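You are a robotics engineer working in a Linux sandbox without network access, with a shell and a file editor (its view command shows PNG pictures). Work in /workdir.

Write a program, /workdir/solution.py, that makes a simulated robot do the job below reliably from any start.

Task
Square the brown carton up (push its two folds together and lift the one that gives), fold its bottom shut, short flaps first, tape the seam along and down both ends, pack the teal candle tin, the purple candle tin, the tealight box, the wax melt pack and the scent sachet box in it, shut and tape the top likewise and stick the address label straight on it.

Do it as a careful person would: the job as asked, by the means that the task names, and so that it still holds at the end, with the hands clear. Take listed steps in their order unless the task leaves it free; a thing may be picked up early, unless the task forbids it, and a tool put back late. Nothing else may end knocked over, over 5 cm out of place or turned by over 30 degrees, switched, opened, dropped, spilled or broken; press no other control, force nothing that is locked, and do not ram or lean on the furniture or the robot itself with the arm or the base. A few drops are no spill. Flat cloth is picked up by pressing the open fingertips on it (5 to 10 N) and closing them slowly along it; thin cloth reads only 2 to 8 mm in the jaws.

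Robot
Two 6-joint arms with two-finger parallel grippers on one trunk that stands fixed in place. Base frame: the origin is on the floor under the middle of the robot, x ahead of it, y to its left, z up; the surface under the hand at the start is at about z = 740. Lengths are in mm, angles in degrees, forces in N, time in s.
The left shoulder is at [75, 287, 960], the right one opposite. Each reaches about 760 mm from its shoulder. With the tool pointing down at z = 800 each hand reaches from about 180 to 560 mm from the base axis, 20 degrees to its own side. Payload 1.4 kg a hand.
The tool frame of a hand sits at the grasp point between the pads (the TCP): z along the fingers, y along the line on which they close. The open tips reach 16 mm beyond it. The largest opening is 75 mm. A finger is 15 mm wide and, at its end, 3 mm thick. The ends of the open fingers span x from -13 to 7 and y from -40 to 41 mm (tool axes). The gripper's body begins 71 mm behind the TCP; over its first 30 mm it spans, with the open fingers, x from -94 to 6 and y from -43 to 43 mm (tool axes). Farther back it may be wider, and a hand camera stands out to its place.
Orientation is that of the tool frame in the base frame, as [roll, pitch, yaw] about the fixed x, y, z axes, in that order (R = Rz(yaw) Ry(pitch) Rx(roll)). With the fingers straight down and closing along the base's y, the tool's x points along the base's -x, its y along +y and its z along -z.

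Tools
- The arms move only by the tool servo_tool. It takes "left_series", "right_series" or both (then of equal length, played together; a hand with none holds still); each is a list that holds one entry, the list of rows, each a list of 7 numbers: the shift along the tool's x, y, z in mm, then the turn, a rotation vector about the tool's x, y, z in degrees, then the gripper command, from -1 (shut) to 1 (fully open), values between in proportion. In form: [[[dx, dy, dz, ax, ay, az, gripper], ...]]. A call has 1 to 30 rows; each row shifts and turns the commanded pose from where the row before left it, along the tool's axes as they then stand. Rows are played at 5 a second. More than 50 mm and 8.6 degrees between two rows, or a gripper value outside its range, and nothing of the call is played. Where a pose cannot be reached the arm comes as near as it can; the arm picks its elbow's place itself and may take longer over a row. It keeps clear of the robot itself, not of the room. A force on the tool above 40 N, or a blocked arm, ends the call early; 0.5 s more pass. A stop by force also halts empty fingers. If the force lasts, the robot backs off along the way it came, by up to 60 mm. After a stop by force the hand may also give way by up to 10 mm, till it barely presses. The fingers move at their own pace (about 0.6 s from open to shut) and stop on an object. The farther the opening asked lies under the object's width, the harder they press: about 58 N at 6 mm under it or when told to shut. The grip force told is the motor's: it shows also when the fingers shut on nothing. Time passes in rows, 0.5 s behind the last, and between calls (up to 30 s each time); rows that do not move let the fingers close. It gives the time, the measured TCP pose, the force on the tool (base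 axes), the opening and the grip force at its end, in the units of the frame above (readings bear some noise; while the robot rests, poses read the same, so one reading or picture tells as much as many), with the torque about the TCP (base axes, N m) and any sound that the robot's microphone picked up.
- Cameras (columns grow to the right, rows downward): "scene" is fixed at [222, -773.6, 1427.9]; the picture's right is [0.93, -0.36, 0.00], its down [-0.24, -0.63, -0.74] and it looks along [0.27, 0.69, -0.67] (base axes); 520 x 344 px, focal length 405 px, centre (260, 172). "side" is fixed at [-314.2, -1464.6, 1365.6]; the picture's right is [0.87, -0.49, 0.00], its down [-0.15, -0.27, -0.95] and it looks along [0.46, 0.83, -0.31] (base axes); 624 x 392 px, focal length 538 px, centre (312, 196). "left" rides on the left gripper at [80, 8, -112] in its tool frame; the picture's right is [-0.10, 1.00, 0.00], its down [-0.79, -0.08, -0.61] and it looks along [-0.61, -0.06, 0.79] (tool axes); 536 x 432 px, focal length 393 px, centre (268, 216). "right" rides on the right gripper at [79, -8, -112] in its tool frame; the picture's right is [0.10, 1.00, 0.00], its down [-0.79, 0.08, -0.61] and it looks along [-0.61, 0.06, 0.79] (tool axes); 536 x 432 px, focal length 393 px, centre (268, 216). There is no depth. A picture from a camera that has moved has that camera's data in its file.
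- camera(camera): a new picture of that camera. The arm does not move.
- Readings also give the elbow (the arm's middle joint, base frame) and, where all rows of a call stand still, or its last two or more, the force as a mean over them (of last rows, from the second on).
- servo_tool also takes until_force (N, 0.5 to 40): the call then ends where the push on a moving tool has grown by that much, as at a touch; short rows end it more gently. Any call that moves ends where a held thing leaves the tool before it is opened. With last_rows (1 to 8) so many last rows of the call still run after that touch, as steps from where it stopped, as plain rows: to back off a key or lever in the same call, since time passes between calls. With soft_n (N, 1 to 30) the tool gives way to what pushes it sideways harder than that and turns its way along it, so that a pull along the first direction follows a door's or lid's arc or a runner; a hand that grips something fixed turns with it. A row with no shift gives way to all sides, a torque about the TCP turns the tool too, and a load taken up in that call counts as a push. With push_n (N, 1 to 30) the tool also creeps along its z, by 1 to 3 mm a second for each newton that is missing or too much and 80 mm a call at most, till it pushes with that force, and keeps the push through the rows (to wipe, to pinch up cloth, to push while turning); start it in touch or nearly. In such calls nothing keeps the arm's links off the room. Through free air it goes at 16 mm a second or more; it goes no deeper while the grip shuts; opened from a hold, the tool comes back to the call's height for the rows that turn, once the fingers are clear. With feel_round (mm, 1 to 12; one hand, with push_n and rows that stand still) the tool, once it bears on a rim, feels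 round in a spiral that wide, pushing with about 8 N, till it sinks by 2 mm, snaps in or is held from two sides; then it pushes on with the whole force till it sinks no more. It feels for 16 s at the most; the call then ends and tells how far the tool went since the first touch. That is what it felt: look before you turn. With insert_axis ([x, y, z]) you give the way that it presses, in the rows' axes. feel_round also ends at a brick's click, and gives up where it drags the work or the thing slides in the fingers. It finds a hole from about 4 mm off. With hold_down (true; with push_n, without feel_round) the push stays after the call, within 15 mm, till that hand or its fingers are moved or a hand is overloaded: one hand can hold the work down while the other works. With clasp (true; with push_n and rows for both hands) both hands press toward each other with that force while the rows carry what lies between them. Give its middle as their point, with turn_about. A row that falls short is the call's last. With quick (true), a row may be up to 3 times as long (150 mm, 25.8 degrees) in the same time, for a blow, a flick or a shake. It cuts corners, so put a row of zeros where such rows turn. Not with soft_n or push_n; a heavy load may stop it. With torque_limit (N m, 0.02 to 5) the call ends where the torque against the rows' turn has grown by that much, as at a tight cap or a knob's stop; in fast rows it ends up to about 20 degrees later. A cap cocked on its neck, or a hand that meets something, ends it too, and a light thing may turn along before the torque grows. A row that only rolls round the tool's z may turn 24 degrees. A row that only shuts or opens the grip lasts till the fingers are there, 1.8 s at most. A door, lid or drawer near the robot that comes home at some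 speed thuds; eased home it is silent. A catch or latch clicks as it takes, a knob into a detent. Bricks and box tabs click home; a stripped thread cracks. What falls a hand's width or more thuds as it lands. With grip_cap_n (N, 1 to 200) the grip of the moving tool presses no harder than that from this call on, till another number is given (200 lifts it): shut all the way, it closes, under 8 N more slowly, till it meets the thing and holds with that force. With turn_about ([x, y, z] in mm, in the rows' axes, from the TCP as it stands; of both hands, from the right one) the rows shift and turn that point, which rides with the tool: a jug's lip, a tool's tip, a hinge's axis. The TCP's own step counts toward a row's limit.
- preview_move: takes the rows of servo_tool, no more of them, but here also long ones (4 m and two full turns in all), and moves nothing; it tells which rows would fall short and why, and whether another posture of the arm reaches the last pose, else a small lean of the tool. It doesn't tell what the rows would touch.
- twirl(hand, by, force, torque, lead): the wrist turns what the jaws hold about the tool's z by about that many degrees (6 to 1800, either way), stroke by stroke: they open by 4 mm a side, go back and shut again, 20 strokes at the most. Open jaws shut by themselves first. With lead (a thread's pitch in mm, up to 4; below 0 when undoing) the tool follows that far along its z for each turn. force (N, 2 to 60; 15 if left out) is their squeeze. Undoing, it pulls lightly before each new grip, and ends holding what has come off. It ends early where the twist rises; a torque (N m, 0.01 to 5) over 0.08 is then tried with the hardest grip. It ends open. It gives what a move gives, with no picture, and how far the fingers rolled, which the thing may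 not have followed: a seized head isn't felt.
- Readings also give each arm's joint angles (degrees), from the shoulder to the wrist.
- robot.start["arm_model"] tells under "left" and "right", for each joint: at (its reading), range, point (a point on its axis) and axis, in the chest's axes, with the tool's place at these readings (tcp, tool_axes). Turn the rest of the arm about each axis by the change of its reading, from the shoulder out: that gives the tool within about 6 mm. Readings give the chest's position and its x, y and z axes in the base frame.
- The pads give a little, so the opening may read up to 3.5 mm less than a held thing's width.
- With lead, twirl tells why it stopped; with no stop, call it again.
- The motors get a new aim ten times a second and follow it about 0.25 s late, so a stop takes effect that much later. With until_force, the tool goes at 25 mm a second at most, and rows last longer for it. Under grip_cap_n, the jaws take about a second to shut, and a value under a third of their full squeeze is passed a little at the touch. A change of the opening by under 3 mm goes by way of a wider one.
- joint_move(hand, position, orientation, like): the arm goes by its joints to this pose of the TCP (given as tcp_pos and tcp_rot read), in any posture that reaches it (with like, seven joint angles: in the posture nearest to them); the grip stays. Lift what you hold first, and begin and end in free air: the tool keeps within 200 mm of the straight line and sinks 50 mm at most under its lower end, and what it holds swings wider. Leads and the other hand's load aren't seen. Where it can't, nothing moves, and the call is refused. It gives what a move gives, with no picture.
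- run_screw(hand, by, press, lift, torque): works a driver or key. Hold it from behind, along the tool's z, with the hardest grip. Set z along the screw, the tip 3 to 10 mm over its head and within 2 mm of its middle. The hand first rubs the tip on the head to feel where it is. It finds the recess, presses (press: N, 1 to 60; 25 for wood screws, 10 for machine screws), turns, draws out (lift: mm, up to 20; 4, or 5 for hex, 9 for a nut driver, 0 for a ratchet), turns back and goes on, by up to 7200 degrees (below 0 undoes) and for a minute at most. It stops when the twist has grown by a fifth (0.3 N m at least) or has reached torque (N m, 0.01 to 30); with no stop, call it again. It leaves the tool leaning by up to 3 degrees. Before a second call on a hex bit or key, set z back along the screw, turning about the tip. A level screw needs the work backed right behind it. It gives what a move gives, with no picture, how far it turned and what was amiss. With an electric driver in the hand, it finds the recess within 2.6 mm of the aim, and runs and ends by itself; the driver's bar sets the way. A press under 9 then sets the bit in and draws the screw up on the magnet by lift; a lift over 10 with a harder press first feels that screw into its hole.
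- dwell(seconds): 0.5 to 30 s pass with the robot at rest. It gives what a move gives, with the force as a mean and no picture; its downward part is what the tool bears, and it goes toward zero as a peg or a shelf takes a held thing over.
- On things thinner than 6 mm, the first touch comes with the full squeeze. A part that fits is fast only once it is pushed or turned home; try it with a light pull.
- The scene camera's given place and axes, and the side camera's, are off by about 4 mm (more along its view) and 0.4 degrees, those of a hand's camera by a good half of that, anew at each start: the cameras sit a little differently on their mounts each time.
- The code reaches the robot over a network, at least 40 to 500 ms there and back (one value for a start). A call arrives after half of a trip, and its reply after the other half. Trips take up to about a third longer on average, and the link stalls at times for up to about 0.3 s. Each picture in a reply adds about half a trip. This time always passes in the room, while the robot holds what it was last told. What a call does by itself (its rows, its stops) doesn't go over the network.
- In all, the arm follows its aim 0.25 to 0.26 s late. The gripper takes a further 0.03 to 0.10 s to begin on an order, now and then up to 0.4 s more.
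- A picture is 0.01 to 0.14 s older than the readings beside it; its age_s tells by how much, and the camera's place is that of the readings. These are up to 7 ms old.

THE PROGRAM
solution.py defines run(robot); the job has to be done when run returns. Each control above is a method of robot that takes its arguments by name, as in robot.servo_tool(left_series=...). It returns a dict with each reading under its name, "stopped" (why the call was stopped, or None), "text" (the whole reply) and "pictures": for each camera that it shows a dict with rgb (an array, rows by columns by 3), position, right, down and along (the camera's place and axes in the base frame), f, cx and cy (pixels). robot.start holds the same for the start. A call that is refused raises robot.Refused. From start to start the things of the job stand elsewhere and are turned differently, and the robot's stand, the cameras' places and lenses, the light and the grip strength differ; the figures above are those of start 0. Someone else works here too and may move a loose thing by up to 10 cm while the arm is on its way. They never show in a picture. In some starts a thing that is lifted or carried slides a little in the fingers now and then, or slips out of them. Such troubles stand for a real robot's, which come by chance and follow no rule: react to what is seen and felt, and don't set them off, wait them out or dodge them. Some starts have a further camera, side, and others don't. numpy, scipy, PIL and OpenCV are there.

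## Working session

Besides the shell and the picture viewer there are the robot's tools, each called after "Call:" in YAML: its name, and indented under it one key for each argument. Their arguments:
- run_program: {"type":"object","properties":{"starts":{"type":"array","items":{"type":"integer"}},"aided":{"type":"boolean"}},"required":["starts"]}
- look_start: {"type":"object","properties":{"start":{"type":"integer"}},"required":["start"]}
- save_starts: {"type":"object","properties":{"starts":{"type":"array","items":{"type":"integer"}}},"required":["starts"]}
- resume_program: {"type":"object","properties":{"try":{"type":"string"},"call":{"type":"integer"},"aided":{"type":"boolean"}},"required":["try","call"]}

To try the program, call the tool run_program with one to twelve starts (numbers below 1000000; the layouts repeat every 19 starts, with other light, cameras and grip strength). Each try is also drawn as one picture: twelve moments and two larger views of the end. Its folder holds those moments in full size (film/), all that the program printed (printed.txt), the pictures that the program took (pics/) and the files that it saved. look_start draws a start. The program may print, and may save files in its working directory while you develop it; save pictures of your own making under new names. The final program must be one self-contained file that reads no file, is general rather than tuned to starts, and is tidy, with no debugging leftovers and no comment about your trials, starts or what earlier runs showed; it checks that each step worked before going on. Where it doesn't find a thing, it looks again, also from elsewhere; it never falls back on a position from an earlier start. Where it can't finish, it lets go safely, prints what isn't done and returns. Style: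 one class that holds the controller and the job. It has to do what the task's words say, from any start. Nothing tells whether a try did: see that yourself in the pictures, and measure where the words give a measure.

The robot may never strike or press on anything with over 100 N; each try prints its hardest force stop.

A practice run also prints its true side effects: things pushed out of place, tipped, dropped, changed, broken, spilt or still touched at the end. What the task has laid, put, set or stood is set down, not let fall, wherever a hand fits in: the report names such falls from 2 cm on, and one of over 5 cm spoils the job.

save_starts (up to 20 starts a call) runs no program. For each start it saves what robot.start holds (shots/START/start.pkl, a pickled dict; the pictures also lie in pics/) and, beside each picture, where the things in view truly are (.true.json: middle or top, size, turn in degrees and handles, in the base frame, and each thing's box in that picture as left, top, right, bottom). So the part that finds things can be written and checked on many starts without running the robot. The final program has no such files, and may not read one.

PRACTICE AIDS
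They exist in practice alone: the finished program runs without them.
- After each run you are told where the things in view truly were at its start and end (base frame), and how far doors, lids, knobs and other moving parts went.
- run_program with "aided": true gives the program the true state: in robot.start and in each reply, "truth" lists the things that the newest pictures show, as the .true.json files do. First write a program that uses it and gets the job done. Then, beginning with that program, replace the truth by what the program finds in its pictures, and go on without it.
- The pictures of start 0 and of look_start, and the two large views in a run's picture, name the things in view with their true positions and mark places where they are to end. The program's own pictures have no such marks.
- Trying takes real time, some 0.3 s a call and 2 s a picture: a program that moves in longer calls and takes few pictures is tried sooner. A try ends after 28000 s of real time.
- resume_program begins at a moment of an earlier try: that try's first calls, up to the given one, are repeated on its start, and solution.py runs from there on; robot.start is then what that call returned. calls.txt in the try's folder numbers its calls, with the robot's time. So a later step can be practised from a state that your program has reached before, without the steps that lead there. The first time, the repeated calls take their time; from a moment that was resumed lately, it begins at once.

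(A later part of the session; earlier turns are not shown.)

View /workdir/view/a.png

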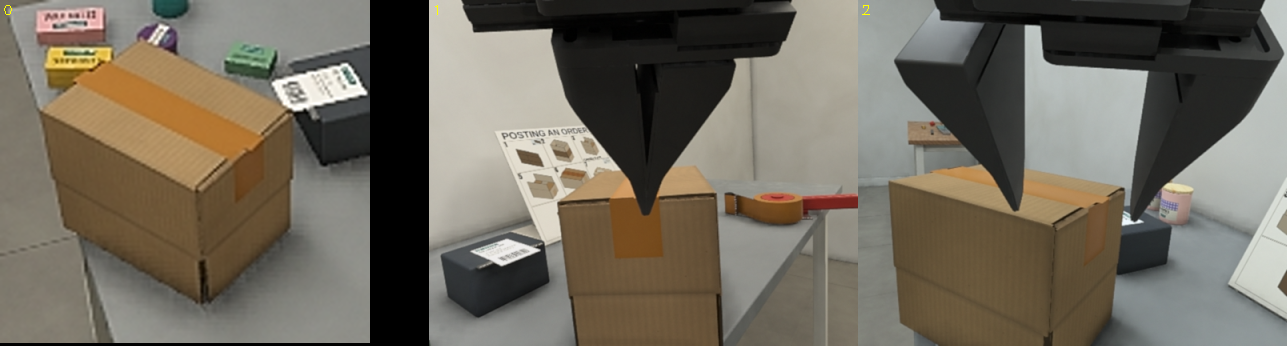

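```bash
cd /workdir && cat src/e_square.py
```

```text
    # Making the carton up

    def free_place(self, name, needs, places):
        """The place nearest to the first one at which these points stay on the table and clear of what has to stay."""
        spots = within(places.T[..., None], *needs)
        room = clearance(spots, 0, self.obstacles('table', name, *GOODS))
        overhang = self.front - np.where(needs[2] < 20, spots[..., 0], 999).min(1)
        cost = np.linalg.norm((places - places[0]) * (1, 1, 3), axis=1)
        return places[(cost + 12 * np.maximum(25 - room, 0) + 4 * np.maximum(overhang, 0)).argmin()]

    def lay_out(self):
        """Chooses the places for squaring the carton and for all that follows, and the zone that they take up."""
        turning = np.hstack([area((-100, 100), (-75, 140), 10), area((-150, 150), (-100, 60), 40)])
        taping = np.hstack([area((-220, -110), (-32, 32), 50), area((110, 200), (-32, 32), 40)])
        places = grid((max(410, self.front + 110), -125, 0), [(395, 460), (-230, -110), (-1, 1)])
        places[:, 2] += -56 + 0.11 * (places[:, 1] + 110)
        self.work = self.free_place(CARTON, np.hstack([turning, taping]), places)
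        squaring = np.hstack([area((-181, 181), (-60, 125), 10), area((-310, 280), (-15, 95), 22)])
        wrist = area((-400, -310), (0, 85), 55)
        flat = self.places[CARTON]
        self.flat = self.free_place(CARTON, np.hstack([squaring, wrist]),
                                    grid((self.front + 100, -215, -85), [(335, 425), (-260, -180), (-92, -66)]))
        swept = [within(self.work, *turning), within(self.flat, *squaring),
                 within(self.places[GUN], *area((-170, 130), (-70, 60), 0))]
        swept += [within(flat + share * (self.flat - flat), *area((-181, 181), (-125, 125), 0)) for share in (0, 0.5, 1)]
        self.zone = np.vstack(swept)[:, :2]

    def reshape(self, form, skew=0):
        """Takes note of the carton's form."""
        self.top = form[1]
        self.shapes[CARTON] = 'brown', [carton(*form, skew)]
        self.note(CARTON, self.places[CARTON])

    def on_carton(self, along, across, height):
        """A point given along the seam, across it and above the carton's upper creases."""
        return within(self.places[CARTON], along, across, self.top + height)

    def inspect(self, *forms):
        """Finds the squared carton. Tells which of these forms it has, and by how much its ends are off square."""
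        last = self.places[CARTON]
        self.blocks[CARTON] = [block(within(last, 0, 0, 0), rz(last[2]), (130, 130, 255))]
        for hand in HANDS:
            self.park(hand)
        scene = self.look('scene')
        for hand, stance in (('left', (-20, 35, 0)), ('right', (0, 30, 0)), ('left', (20, 20, 0))):
            views = [scene, self.peek(hand, within(last, 0, 0, 110), 500, stance)]
            self.park(hand)
            finds = []
            for form in forms:
                def shape(numbers):
                    return placed([carton(*form, numbers[3])], numbers)

                found = consensus([scene], 'brown', [carton(*form, 0)], self.behind)
                for guess in [last] + [place for _, place in found]:
                    numbers = fit(views, 'brown', shape, vec(*guess, 0), (50, 30, 10, 4))
                    finds.append((match(views, 'brown', shape(numbers))[0], form, numbers))
            agreed, form, (x, y, yaw, skew) = max(finds, key=lambda find: find[0])
            self.log('inspect', form, vec(x, y, yaw, skew).round(1), np.round([find[0] for find in finds], 2))
            for view in views: cv2.imwrite(f's{view.call:03d}_{view.name}.jpg', __import__('aid').draw(view, [shape((x, y, yaw, skew))]))
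            if agreed > 0.55:
                self.places[CARTON] = vec(x, y, last[2] + wrap(yaw - last[2], 180))
                self.reshape(form, skew)
                return form, skew
        raise Failed('the carton does not have the form that it should have')

    def stand_up(self, before, after):
        """Takes the lying carton by its upper near flap and stands it at the place of work, that end up."""
        tilts = vec(0, 0, 10, 20, 32, 44, 56, 68, 80, 90, 90, 90)
        turns = tilts + vec(18, 18, 8, 0, 0, 1, 2, 3, 3, 3, 3, 3)
        lifts = vec(0, 0, 0, 6, *[14] * 6, 3, 3)
        backs = vec(65, *[0] * 10, 75)
        shares = np.clip((tilts - 20) / 60, 0, 1)

        def frames():
            first, last = (vec(*within(place, 0, across, 0)[:2], place[2])
                           for place, across in ((self.places[CARTON], before[0] / 2), (self.work, -HALF_WIDE)))
            edges = first[:, None] + np.outer(last - first, shares)
            return within(edges, 0, 0, lifts), rz(edges[2]), rz(edges[2]) @ rx(-tilts)

        def make(along, pitch):
            edge, level, tilted = frames()
            flap = level @ rx(90 - turns)
            rot = flap @ tool(0, pitch)
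            pinch = edge + tilted @ vec(0, -after[1], 151) + along[..., None] * level[..., 0] + 52 * flap[..., 2]
            return {'left': (pinch - backs[:, None] * rot[..., 2], rot)}

        def touched():
            edge, _, tilted = frames()
            return [block(edge + tilted @ vec(0, 15 - before[0] / 2, 76), tilted, (107, before[0] / 2 - 15, 76))]

        path = spelled(make, self.approach(CARTON, make, [(-55, -10, 30), (10, 35, 55)],
                                           lambda: self.obstacles(CARTON), touched, OPEN))['left']
        self.move('left', path[1], step=15)
        self.set_grip('left', 0, rest=2, grip_cap_n=200)
        self.log('pinched', self.width('left'))
        if self.width('left') > 1:
            self.move('left', *path[2:10], step=20)
            self.settle('left', path[9])
            self.log('up')
            self.move('left', path[10], step=5)
            self.log('down')
            self.note(CARTON, self.work)
        self.set_grip('left', 50)
        self.shift('left', -75 * self.aim['left'][1][:, 2], step=20)

    def turn_over(self, before, after):
        """Tips the carton a quarter turn away from the robot. Tells by how much its ends are off square then."""
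        for _ in range(4):
            if after == LYING:
                self.shove(self.work, (-55, 90), (before[0], after[0]))
            else:
                self.stand_up(before, after)
            form, skew = self.inspect(after, before)
            if form == after:
                return skew
        raise Failed('the carton could not be turned over')

    def true_up(self, skew):
        """Turns the standing carton's right end by its flap till the walls stay square. The left hand backs it."""
        farthest = -64 if skew > 0 else 2
        skews = np.concatenate([[skew], np.linspace(skew, farthest, 7), [farthest / 2, 0, 0]])
        heights, gaps = vec(102, 42, *[44] * 7, 42, 102), vec(35, 10, 6, 4, 2, 0, -2, -2, 2, 6, 35)
        front = -HALF_WIDE * cos(skews)

        def places():
            yaws = self.places[CARTON][2] + 0.5 * np.minimum(skews, 0) * (skew > 0)
            return *within((*self.on_carton(-30, front[0], 0)[:2], yaws), 30, -front, 0).T[:2], yaws

        def make(aside, pitch, *stance):
            ends = places()[2] + 90 - skews
            pinch = within(places(), HALF_LONG, 0, self.top + heights) + aside[..., None] * rz(ends)[..., 0]
            return {'left': at_tip(within(places(), -30, front - gaps, self.top - 10), tool(*stance)),
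                    'right': (pinch, tool(ends, pitch))}

        def touched():
            return [block(within(places(), 0, front, 126), rz(places()[2]), (170, 2, 126))]

        ranges = [(-30, 0, 10), (-10, 35, 50), (-100, -45, 40), (5, 30, 65), (-10, 35, 70)]
        paths = spelled(make, self.approach(CARTON, make, ranges, lambda: self.obstacles(CARTON), touched, 0))
        self.set_grip('right', 56)
        self.play({hand: path[1:2] for hand, path in paths.items()}, step=15)
        self.set_grip('right', 0, rest=2, grip_cap_n=200)
        self.log('pinched', self.width('right'))
        self.play({hand: path[2:8] for hand, path in paths.items()}, step=15)
        self.log('bent')
        self.wait(2)
        self.play({hand: path[8:10] for hand, path in paths.items()}, step=15)
        self.log('back')
        self.set_grip('right', 56)
        self.play({hand: path[10:] for hand, path in paths.items()}, step=20)

    def feel_table(self, poses):
        """Lowers both hands to these poses and on to the table. Returns how much higher they meet it."""
        self.play({hand: [shifted(pose, 9 * UP)] for hand, pose in poses.items()}, step=15)
        met = self.feel(dict.fromkeys(HANDS, -3 * UP), 8, 2)
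        return {hand: (met[hand] - tip_of(pose))[2] if met else 0.0 for hand, pose in poses.items()}

    def shove(self, goal, clasp, spans=(0, 0)):
        """Clasps the carton at its ends and takes it to a place. Returns whether it was between the hands.

        clasp is a point on the ends: across the carton and over the table. With spans, which tell how far it
        spans across before and after, it is tipped over its far edge on the way.
        """
        flat = clasp[1] < 10
        half = FLAT_LONG / 2 if flat else HALF_LONG
        angles = vec(0, 0, 0, 15, 30, 45, 57, 68, 79, 90, 90, 90)
        shares = np.minimum(angles / (0.7 * heading(vec(clasp[1], spans[0] / 2 - clasp[0])) if spans[0] else 79), 1)
        out = half + (vec(22, 22, *[3] * 8, 12, 20) if flat else vec(40, 20, *[3] * 8, 30, 45))
        rise = vec(70, 0, 0, 0, 0, 0, -1, -2, -3, -3, 0, 60) if spans[0] else vec(70, 0, 0, *[4] * 6, 1, 1, 60)
        angles *= spans[0] > 0

        def places():
            return self.places[CARTON][:, None] + np.outer(goal - self.places[CARTON], shares)

        def make(aside, *stances):
            near = clasp[0] + aside - spans[0] / 2
            across = near * cos(angles) + clasp[1] * sin(angles) + spans[0] / 2 - shares * sum(spans) / 2
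            across += 5 * (angles == 90)
            height = clasp[1] * cos(angles) - near * sin(angles) + rise
            return {hand: at_tip(within(places(), -SIDE[hand] * out, across, height),
                                 rz(places()[2] + 90) @ rx(-SIDE[hand] * stances[3 * k])
                                 @ tool(*stances[3 * k + 1:3 * k + 3])) for k, hand in enumerate(HANDS)}

        def touched():
            return [block(within(places(), 0, 0, 0), rz(places()[2]), (half, 150, 0 if flat else 300)),
                    *self.blocks['table']]

        ranges = ([(-110, 0, 60)] + [(0, 10, 25), (-20, 0, 20), (-5, 0, 45)] * 2 if flat else
                  [(-1, 0, 1)] + [(30, 38, 65), (-30, 0, 30), (-20, 0, 35)] * 2)
        numbers = self.approach(CARTON, make, ranges, lambda: self.obstacles('table', CARTON), touched, 0)
        paths = spelled(make, numbers)
        along = rz(places()[2])[..., 0]
        levels = self.feel_table({hand: paths[hand][1] for hand in HANDS}) if flat else dict.fromkeys(HANDS, 0.0)
        self.log('levels', __import__('dev').f1(levels.values()))
        paths = {hand: [shifted(pose, (levels[hand] + 1.5) * UP) for pose in paths[hand]] for hand in HANDS}
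        self.play({hand: [shifted(paths[hand][1], 7 * UP), paths[hand][1]] for hand in HANDS}, step=15)
        met = self.feel({hand: 5 * SIDE[hand] * along[0] for hand in HANDS}, 8, 3.5)
        if not met:
            self.play({hand: paths[hand][1::-1] for hand in HANDS}, step=15)
            return False
        offsets = {hand: (met[hand] - tip_of(paths[hand][2])) @ along[0] for hand in HANDS}
        self.log('met', __import__('dev').f1(offsets.values()))
        spare = (offsets['right'] - offsets['left']) / 2
        aims = {}
        for hand in HANDS:
            shifts = offsets[hand] * (1 - shares) - SIDE[hand] * spare * shares
            paths[hand] = [shifted(pose, shift * way) for pose, shift, way in zip(paths[hand], shifts, along)]
            aims[hand] = [pushing(hand, pose, SIDE[hand] * 5.0 * way + 0.4 * UP)
                          for pose, way in zip(paths[hand], along)]
        self.play({hand: aims[hand][2:3] for hand in HANDS}, step=15)
        span = self.span()
        self.log('clasped', round(self.span() - 2 * half, 1))
        self.play({hand: aims[hand][3:10] for hand in HANDS}, step=12)
        self.log('shoved', round(self.span() - 2 * half, 1))
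        clasped = self.span() > span - 8
        self.play({hand: paths[hand][9:] for hand in HANDS}, step=15)
        self.log('released')
        self.note(CARTON, goal)
        return clasped

    def span(self):
        return np.linalg.norm(self.tip('left') - self.tip('right'))

    def squeeze(self, left, right, force, down=2.0):
        """Pushes the fingertips toward each other from these poses, the left ones also down on the table."""
        line = tip_of(right) - tip_of(left)
        line *= force / np.linalg.norm(line)
        return self.play({'left': [pushing('left', left, line - down * UP)],
                          'right': [pushing('right', right, -line)]}, step=12)

    def square(self, hardest):
        """Pushes the flat carton's folds together, lifts the right one and leads it over till the walls stay square.

        The fingertips meet the folds with their edges, which lets the folds turn. Returns whether the carton opened.
        """
        walls = vec(0, 0, 20, 30, 45, 60, 70, 80, 90, 100, 105, 112, 115, 125, 135, 145, 120, 100, 80)
        rolls = {'left': np.interp(walls, (45, 100, 112), (-28, -45, -58)),
                 'right': np.interp(walls, (15, 50, 80, 100, 112), (33, 5, 0, -15, -35))}
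        rolls['left'][12:] = -30
        rolls['right'][12:] = -35
        beyond = np.interp(walls, (15, 50, 80, 100, 105), (0, 7, 7, 14, 20))
        beyond[12:] = 15
        left = np.array([[-196, 70], [-196, 2]] + [[-186, 3]] * 10 + [[-300, 90]] * 7)
        right = np.stack([29 + 150 * cos(walls), 7 + 150 * sin(walls)], -1)
        right[:2] = (198, 70), (198, 2)
        ends = np.zeros(2)

        def make(*stances):
            place = self.places[CARTON]
            paths = {}
            for k, (hand, tips) in enumerate((('left', left), ('right', right))):
                rot = rz(place[2] + 90) @ rx(rolls[hand]) @ tool(*stances[2 * k:2 * k + 2])
                tips = within(place, tips[:, 0] + ends[k], 0, tips[:, 1])
                paths[hand] = at_tip(tips + (hand == 'right') * beyond[:, None] * rot[..., 2], rot)
            return paths

        numbers = self.approach(CARTON, make, [(-12, 0, 12), (-5, 0, 30)] * 2, lambda: self.obstacles('table', CARTON),
                                lambda: self.blocks['table'], 0)
        paths = spelled(make, numbers)
        place = self.places[CARTON]
        along = rz(place[2])[:, 0]
        levels = self.feel_table({hand: paths[hand][1] for hand in HANDS})
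        self.log('levels', __import__('dev').f1(levels.values()))
        stop = shifted(paths['left'][1], levels['left'] * UP)
        fold = shifted(paths['right'][1], (levels['right'] + 4) * UP)
        self.move('left', pushing('left', stop, -3 * UP))
        self.move('right', shifted(fold, 6 * UP), fold)
        met = self.feel({'right': -5 * along}, 12, 5)
        if not met:
            self.play({hand: paths[hand][1::-1] for hand in HANDS}, step=15)
            return False
        met = met['right']
        self.log('met', met)
        ends[:] = (self.tip('left') - within(place, -184, 0, 0)) @ along, (met - within(place, 184, 0, 0)) @ along
        fold = shifted(fold, (met - tip_of(fold)) @ along * along)
        self.settle('right', shifted(fold, 7 * along))
        self.move('right', shifted(fold, -2 * along))
        lifted = shifted(fold, 25 * UP)
        for pose, force in ((fold, 4), (fold, 7), (lifted, 7), *((lifted, f) for f in range(10, hardest, 3)), (lifted, 12)):
            self.squeeze(stop, pose, force)
        shut = self.span()
        paths = spelled(make, numbers)
        for k in range(2, 10):
            self.squeeze(paths['left'][k], paths['right'][k], np.interp(walls[k], (20, 45, 70), (13, 9, 5)), 3)
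            if walls[k] == 45 and self.span() > shut - 12:
                self.squeeze(stop, fold, 4)
                self.play({hand: paths[hand][1::-1] for hand in HANDS}, step=15)
                return False
        for k in (10, 11):
            self.play({'left': [paths['left'][k]], 'right': [pushing('right', paths['right'][k], -2 * along - 2.5 * UP)]},
                      step=12)
        pos, rot = paths['left'][11]
        self.play({'left': [(pos - 52 * along + 15 * UP, rot), paths['left'][12]],
                   'right': [pushing('right', paths['right'][k], -along - 4 * UP) for k in (11, 12)]}, step=20)
        self.move('right', *[pushing('right', pose, -3 * UP) for pose in paths['right'][13:16]], step=10)
        self.log('over')
        self.wait(2)
        self.move('right', *paths['right'][16:], step=12)
        self.shift('right', 40 * UP + 30 * along)
        self.log('squared')
        self.places[CARTON] = vec(*within(place, ends[0] - 76, 0, 0)[:2], place[2])
        self.reshape(TUBE)
        return True
```

```bash
cd /workdir && cat src/f_carton.py src/d_goods.py
```

```text
    # Flaps

    def folding(self, short, starts, ends, radii, asides):
        """Takes the free hands to two opposite flaps. Returns their paths for folding them and for letting them go.

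        For the left and the right flap there are the angles from and to which it goes and the finger's distance
        from its crease. asides is the range for where along the creases the fingers push.
        """
        shares = np.concatenate([[0, 0], np.linspace(0, 1, 9), [0.8, 0.62, 0.45]])
        gaps = vec(35, 20, *[4] * 10, 12, 30)
        angles = np.array([start + (end - start) * shares for start, end in zip(starts, ends)])

        def make(aside, *stances):
            paths = {}
            for k, hand in enumerate(HANDS):
                outward = rz(self.places[CARTON][2] + 90 * short + 90 * SIDE[hand])
                flap = outward @ ry(-angles[k])
                hinge = self.on_carton(0, 0, -4 * short) + outward[:, 0] * (HALF_LONG if short else HALF_WIDE)
                tips = hinge + radii[k] * flap[..., 2] + gaps[:, None] * flap[..., 0]
                tips[0] += (100 - radii[k]) * UP
                lean = outward @ ry(stances[6 + k] * (0.5 - shares) * (ends[k] > starts[k])) @ outward.T
                paths[hand] = at_tip(tips + SIDE[hand] * aside[..., None] * outward[:, 1],
                                     lean @ tool(*stances[3 * k:3 * k + 3]))
            return {hand: path for hand, path in paths.items() if hand not in self.holding}

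        def touched():
            return standing_blocks(self.places[CARTON], self.top,
                                   *((tuple(angles), 0) if short else (90, tuple(angles[::-1]))))

        self.blocks[CARTON] = standing_blocks(self.places[CARTON], self.top,
                                              *((starts, 0) if short else (90, starts[::-1])))
        return spelled(make, self.approach(CARTON, make, [asides] + STANCES + [(-20, 0, 50)] * 2,
                                           lambda: self.obstacles(CARTON), touched, 0))

    def fold(self, paths):
        """Folds flaps along their paths; a hand that holds the carton keeps it in its place."""
        still = {hand: [self.pose(hand)] * 8 for hand in self.holding}
        self.play({hand: path[1:3] for hand, path in paths.items()}, step=15)
        lag = self.follow({**still, **{hand: path[3:11] for hand, path in paths.items()}}, 14)
        self.log('held', round(lag))

    def keep_down(self, hand, path, force):
        """Presses on a folded flap, which also keeps the carton from sliding."""
        self.move(hand, pushing(hand, path[10], -force * UP), step=5)
        self.holding.add(hand)

    def let_go(self, paths):
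        self.play({hand: path[10:] for hand, path in paths.items()}, step=10)
        self.holding -= set(paths)
        self.log('let go')

    def shut_short_flaps(self, packed):
        """Folds the short flaps far in and holds them for a while, so that they spring back to level.

        The goods stop the left one too early for that. Returns the paths of the hand that stays on it.
        """
        paths = self.folding(True, (0, 0), (135 if packed else 155, 155), (48, 48),
                             (-45, -40, -35) if packed else (-45, 0, 45))
        self.fold(paths)
        self.wait(15)
        if not packed:
            return self.let_go(paths)
        self.keep_down('left', paths['left'], 12)
        self.let_go({'right': paths.pop('right')})
        return paths

    def shut_long_flaps(self, pinning):
        """Folds the near and then the far long flap, while the other hand holds the carton. They spring half open."""
        near = self.folding(False, (0, 0), (0, 90), (42, 62), (-45, 0, 45))
        self.fold(near)
        self.keep_down('right', near['right'], 13)
        self.let_go(pinning or {'left': near['left']})
        far = self.folding(False, (0, 90), (90, 90), (60, 60), (0, 55, 75))
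        self.fold(far)
        self.wait(8)
        self.let_go({**near, **far})
        self.reshape((153, self.top, 50))

    # The tape gun

    def gun_pose(self, place, mount, height=0):
        """The pose in which a hand holds the gun that lies at a place.

        The mount tells where on the handle the hand grips, and its yaw and pitch against the gun.
        """
        along, yaw, pitch = mount
        return within(place, along, GUN_GRIP[1], GUN_HEIGHT + height), tool(place[2] + yaw, pitch)

    def take_gun(self, mounts, goal=None):
        """Takes the gun with a mount from these ranges, so that it can be laid down at the goal."""
        def make(*mount):
            places = np.repeat([self.places[GUN], self.places[GUN] if goal is None else goal], 2, 0).T
            return {'right': self.gun_pose(places, mount, vec(70, 0, 0, 60))}

        self.mount = self.approach(GUN, make, mounts, lambda: self.obstacles('table', GUN),
                                   lambda: self.blocks['table'], 52, ['right'])
        self.settle('right', self.gun_pose(self.places[GUN], self.mount, 50))
        self.move('right', self.gun_pose(self.places[GUN], self.mount), step=15)
        self.set_grip('right', 0, rest=2, grip_cap_n=200)
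        self.log('gun', self.width('right'))
        grip, rot = vec(self.mount[0], *GUN_GRIP[1:]), tool(*self.mount[1:])
        self.held['right'] = np.column_stack([(GUN_BALLS[:, :3] - grip) @ rot, GUN_BALLS[:, 3]])
        self.weight['right'] = (GUN_CENTRE - grip) @ rot
        del self.blocks[GUN]
        self.shift('right', 30 * UP, step=15)

    def lay_gun(self, place):
        """Lays the gun down at a place."""
        down = self.gun_pose(place, self.mount)
        self.settle_over('right', down, 30)
        self.move('right', down, step=10)
        self.held['right'] = self.weight['right'] = None
        self.move('right', down)
        self.set_grip('right', 52)
        self.shift('right', 70 * UP, step=20)
        self.note(GUN, place)

    def move_gun(self, goal):
        self.take_gun([(-125, -42, -41), (-1, 0, 1), (-10, 5, 52)], goal)
        self.lay_gun(goal)

    def ready_gun(self):
        """Lays the gun so that the hand can take it in the grip that tapes."""
        places = grid((max(400, self.front + 70), -600, 34), [(350, 430), (-640, -570), (28, 40)])
        self.move_gun(self.free_place(GUN, area((-160, 165), (-70, 65), 25), places))

    def taping(self, along, height, lean, push=0, press=0):
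        """The aim that has the gun's roller at this point of the seam, where it exerts these forces."""
        yaw = self.places[CARTON][2]
        rot = gun_rotation(yaw, lean) @ tool(*self.mount[1:])
        roller = self.on_carton(along, 0, height)
        pose = roller - rot @ self.roller, rot
        return loaded('right', pose, (roller, rz(yaw) @ vec(push, 0, -press))) if push or press else pose

    def align_roller(self):
        """Finds with the left camera where the roller truly is, by the tape that runs round it."""
        self.roller = (ROLLER - GUN_GRIP) @ tool(*self.mount[1:])
        self.travel('right', self.taping(150, 25, 0))
        for _ in range(3):
            self.settle('right', self.taping(145, 20, 0))
            view = self.look('left')
            pos, rot = self.pose('right')
            spots = points(*np.meshgrid(np.arange(-35, 6, 5), -12, np.arange(-70, 71), indexing='ij'))[:, 0]
            spots = pos + (self.roller + spots @ tool(*self.mount[1:])) @ rot.T
            taped = np.nan_to_num(sample(view, coloured(view, 'tape'), spots), nan=0.4).mean(0)
            marks = np.convolve(taped, [-1] * 10 + [1] * 48 + [-1] * 10, 'same')
            off = marks.argmax() - 70.5
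            self.log('roller', off, marks.max().round(1))
            if marks.max() < 15:
                raise Slipped
            self.roller += vec(0, 0, off) @ tool(*self.mount[1:])
            if abs(off) < 4:
                return

    def roll(self, *aim):
        """Leads the roller to an aim of taping and steers it back to the seam. Returns where it has got to."""
        if self.move('right', self.taping(*aim), step=8):
            raise Failed('the tape gun was stopped')
        axes = rz(self.places[CARTON][2])
        pos, rot = self.pose('right')
        along, across, height = (pos + rot @ self.roller - self.on_carton(0, 0, 0)) @ axes
        self.sag['right'] -= 0.4 * np.clip(across, -5, 5) * axes[:, 1]
        self.log('roll', vec(*aim).round(1), vec(along, across, height).round(), self.force('right') @ axes, self.state.get('heard', '')[:8])
        return along, height

    def heard(self, sound):
        return sound in self.state.get('heard', '')

    def hold_flaps(self):
        """Presses both long flaps down with the left hand's open fingers."""
        def make(pitch, along):
            return {'left': at_tip(self.on_carton(along, 0, vec(75, 20, 3)), tool(self.places[CARTON][2], pitch))}

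        numbers = self.approach(CARTON, make, [(37, 40, 43), (-65, -60, -50)], lambda: self.obstacles(CARTON),
                                lambda: [], OPEN)
        above, low, down = spelled(make, numbers)['left']
        self.settle('left', above)
        self.move('left', low, step=10)
        self.set_grip('left', 50)
        self.move('left', pushing('left', down, -6 * UP), pushing('left', down, -19 * UP), step=5)
        self.holding.add('left')
        self.reshape((153, self.top, 90))
        self.find_seam()
        self.log('down')
        return down

    def find_seam(self):
        """Corrects the carton's place by the line that the left camera sees between the pressed flaps."""
        view = self.look('left')
        along, across = np.arange(-90, 91, 6), np.arange(-30, 30.1, 0.5)
        shade = sample(view, view.hsv[..., 2], self.on_carton(along[:, None], across, CARD))
        lines = np.minimum(np.nan_to_num(np.abs(shade / ndimage.median_filter(shade, (1, 21)) - 1)), 0.15)
        middles, slopes = np.meshgrid(np.arange(-20, 20.1, 0.5), np.arange(-0.1, 0.101, 0.005))
        columns = np.round(2 * (middles[..., None] + slopes[..., None] * along - across[0])).astype(int)
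        marks = lines[np.arange(len(along)), columns].mean(-1)
        middle, slope = middles.flat[marks.argmax()], slopes.flat[marks.argmax()]
        self.log('seam', middle, np.degrees(slope).round(1), marks.max().round(3), np.median(marks).round(3))
        if marks.max() > 3 * np.median(marks):
            self.note(CARTON, vec(*self.on_carton(0, middle, 0)[:2], self.places[CARTON][2] + np.degrees(slope)))

    def hold_aside(self, down):
        """Takes the left hand out of the gun's way, to press on the carton beside the seam."""
        path = [self.taping(*row) for row in filled(TAPING, 2)]

        def make(along, *stance):
            pos, rot = at_tip(self.on_carton(along, 60, 3 + np.zeros(len(path))), tool(*stance))
            return {'left': (pos, rot), 'right': tuple(np.array(parts) + 0 * like for parts, like
                                                       in zip(zip(*path), (pos, rot)))}

        numbers, _ = self.plan(make, [(-85, -20, 50), (-110, -35, 30), (0, 25, 60), (-75, -30, 10)],
                               self.obstacles(CARTON), self.blocks[CARTON], 0)
        aside = spelled(make, numbers)['left'][0]
        back = -rz(self.places[CARTON][2])[:, 0]
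        self.move('left', down, shifted(down, 22 * UP + 5 * back), shifted(down, 42 * UP + 30 * back), step=10)
        self.gather({'left': shifted(aside, 30 * UP)})
        self.move('left', aside, pushing('left', aside, -18 * UP), step=8)
        return aside

    def tape_up(self):
        """Lays the tape up the right end and over its edge. Returns the height at which the roller runs on the top.

        The push is eased at the edge, where the soft arm would else shoot on over the top.
        """
        self.settle('right', self.taping(145, -68, 0), step=15)
        self.roll(125, -68, 0, -1)
        wall = self.roll(120, -68, 0, -2.5)[0]
        for height in (-68, -44, -21):
            self.roll(wall - 3, height, 0, -5.5)
        for height in (-21, *range(-10, 35, 4)):
            along, level = self.roll(wall, height, 0, -2.3)
            if along < wall - 14:
                break
        level = self.roll(along, level, 3, 0, 6)[1]
        for lift in (0, 4, 8):
            along, height = self.roll(45, level + lift, 12, 0, 6.5)
            if along < 65:
                return height
        raise Failed('the tape gun did not get over the edge')

    def tape_down(self, level):
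        """Lays the tape along the top and down the left end, and tilts the gun till its blade cuts it."""
        for along, _, lean in filled(TAPING[:4], 2)[1:]:
            level = self.roll(along, level, lean, 0, 6.5)[1]
        for along in range(-91, -135, -4):
            wall, height = self.roll(along, level, lean, 0, 6.5)
            if height < level - 14:
                break
        push = 5.5
        for height in np.linspace(height, level - 85, 4):
            wall = self.roll(wall, height, lean, push)[0]
            push += 0.8 * (not self.heard('rip'))
        for lean in range(56, 15, -6):
            self.roll(wall, height, lean, push)
            if self.heard('snap'):
                break
        self.move('right', self.taping(wall - 30, height + 10, 45), step=12)

    def tape(self):
        """Tapes the seam and both its ends, while the left hand holds the carton."""
        down = self.hold_flaps()
        self.take_gun([(-43, -42, -41), (179, 180, 181), (-16, -15, -14)])
        self.align_roller()
        level = self.tape_up()
        self.holding.add('right')
        aside = self.hold_aside(down)
        self.tape_down(level)
        self.move('left', aside, shifted(aside, 40 * UP), step=15)
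        self.holding.clear()
        self.log('taped')
        self.park('left')
        self.lay_gun(self.places[GUN])

    # The goods

    def free_spot(self, hand, name, near):
        """The point nearest to another at which a hand can put a thing down outside the carton's zone, or None."""
        radius = np.linalg.norm(self.shapes[name][1][0][:, :2], axis=1).max()
        spots = points(*np.meshgrid(np.arange(self.front + radius + 15, self.behind, 15),
                                    np.arange(-600, self.left_edge - radius - 15, 15)), TABLE + 15).reshape(-1, 3)
        reach = np.linalg.norm(spots[:, :2] - (60, 300 * SIDE[hand]), axis=1)
        spots = spots[(reach > 230) & (reach < 500)]
        room = np.minimum(clearance(spots[:, None], radius, self.obstacles(name, 'table')),
                          np.linalg.norm(spots[:, None, :2] - self.zone, axis=-1).min(1) - radius + 15)
        cost = np.linalg.norm(spots[:, :2] - near, axis=1) + 12 * np.maximum(40 - room, 0)
        return spots[cost.argmin()] - 15 * UP if room[cost.argmin()] > 22 else None

    def carrying(self, hand, name, goal, yaw=None):
        """The maker of the paths, and its ranges, for taking a thing to a point and, if given, a yaw."""
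        length, width, height = np.ptp(self.shapes[name][1][0], axis=0)
        lifts = vec(70, 0, 90 if yaw is not None else 0, 0)

        def make(first, second, pitch, offset):
            place = self.places[name]
            if length > width + 1:
                first = place[2] + 180 * np.round((first - place[2]) / 180)
            if yaw is not None:
                second = yaw + 180 * np.round((second - yaw) / 180)
            at_goal = np.arange(4) > 1
            headings = np.where(at_goal, second, first)
            middles = np.where(at_goal[:, None], goal, vec(*place[:2], TABLE))
            tips = middles + np.outer(max(height - 26, 7) + lifts, UP) + offset[..., None] * rz(headings)[..., 0]
            return {hand: at_tip(tips, tool(headings, pitch))}

        towards = [heading(spot[:2] - (60, 300 * SIDE[hand])) for spot in (self.places[name], goal)]
        play = max((length - width) / 2, 0.1)
        return make, [(toward - 150, toward, toward + 150) for toward in towards] + [(-45, 5, 60), (-play, 0, play)]

    def carry(self, hand, name, goal, yaw=None):
        """Takes one of the goods to a point. Returns whether it got there."""
        size = np.ptp(self.shapes[name][1][0], axis=0)
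        make, ranges = self.carrying(hand, name, goal, yaw)
        numbers = self.approach(name, make, ranges, lambda: self.obstacles('table', name),
                                lambda: self.blocks['table'], min(size[1] + 24, OPEN), [hand])
        above, grasp, _, put = spelled(make, numbers)[hand]
        self.settle(hand, above)
        if self.shift(hand, grasp[0] - above[0], step=20, until_force=15):
            self.shift(hand, 60 * UP)
            return False
        self.set_grip(hand, 0, rest=4, grip_cap_n=30)
        taken = self.pose(hand)
        corners = placed(self.shapes[name][1], self.places[name])[0]
        corners = (corners[::1 if len(corners) == 8 else 3] - taken[0]) @ taken[1]
        self.held[hand] = np.column_stack([corners, np.full(len(corners), 3)])
        del self.blocks[name]
        try:
            if abs(self.width(hand) - size[1]) > 7:
                raise Slipped
            self.shift(hand, 70 * UP, step=25)
            self.settle_over(hand, put, 60)
            self.shift(hand, (taken[0][2] - grasp[0][2] + put[0][2] - self.pose(hand)[0][2] - 2) * UP,
                       step=20, until_force=10)
            turned = heading(self.pose(hand)[1][:, 1]) - heading(taken[1][:, 1])
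            self.places[name] = vec(*goal[:2], self.places[name][2] + turned)
            arrived = True
        except Slipped:
            self.places[name] = vec(*self.tip(hand)[:2], self.places[name][2])
            arrived = False
        self.held[hand] = None
        self.set_grip(hand, min(size[1] + 12, OPEN))
        self.shift(hand, 70 * UP, step=25)
        self.note(name, self.places[name])
        if not self.spot(name, [self.look(hand)]):
            self.seek(name)
        return arrived

    def settle_over(self, hand, pose, height):
        """Takes a hand through free air to exactly this high over a pose."""
        self.travel(hand, (pose[0] + height * UP, pose[1]), step=30)
        self.settle(hand, (pose[0] + height * UP, pose[1]))

    def set_aside(self, name, near):
        """Takes one of the goods to a free spot near a point, with the hand that has more room for it."""
        choices = []
        for hand in HANDS:
            goal = self.free_spot(hand, name, near)
            if goal is not None:
                mark = self.plan(*self.carrying(hand, name, goal), self.obstacles('table', name),
                                 self.blocks['table'], OPEN)[1]
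                choices.append((min(mark, 0.5) - np.linalg.norm(goal[:2] - near) / 1000, hand, goal))
        if not choices:
            raise Failed(f'there is no free spot for the {name}')
        _, hand, goal = max(choices, key=lambda choice: choice[0])
        self.carry(hand, name, goal)
        self.park(hand)

    def clear_zone(self):
        """Takes the goods out of the zone in which the carton is made up."""
        for _ in range(10):
            gaps = {name: np.linalg.norm(self.zone - self.places[name][:2], axis=1).min()
                    - np.linalg.norm(self.shapes[name][1][0][:, :2], axis=1).max() for name in GOODS}
            name = min(gaps, key=gaps.get)
            if gaps[name] > 5:
                return
            self.set_aside(name, self.places[name][:2])
        raise Failed('the table could not be cleared for the carton')
```

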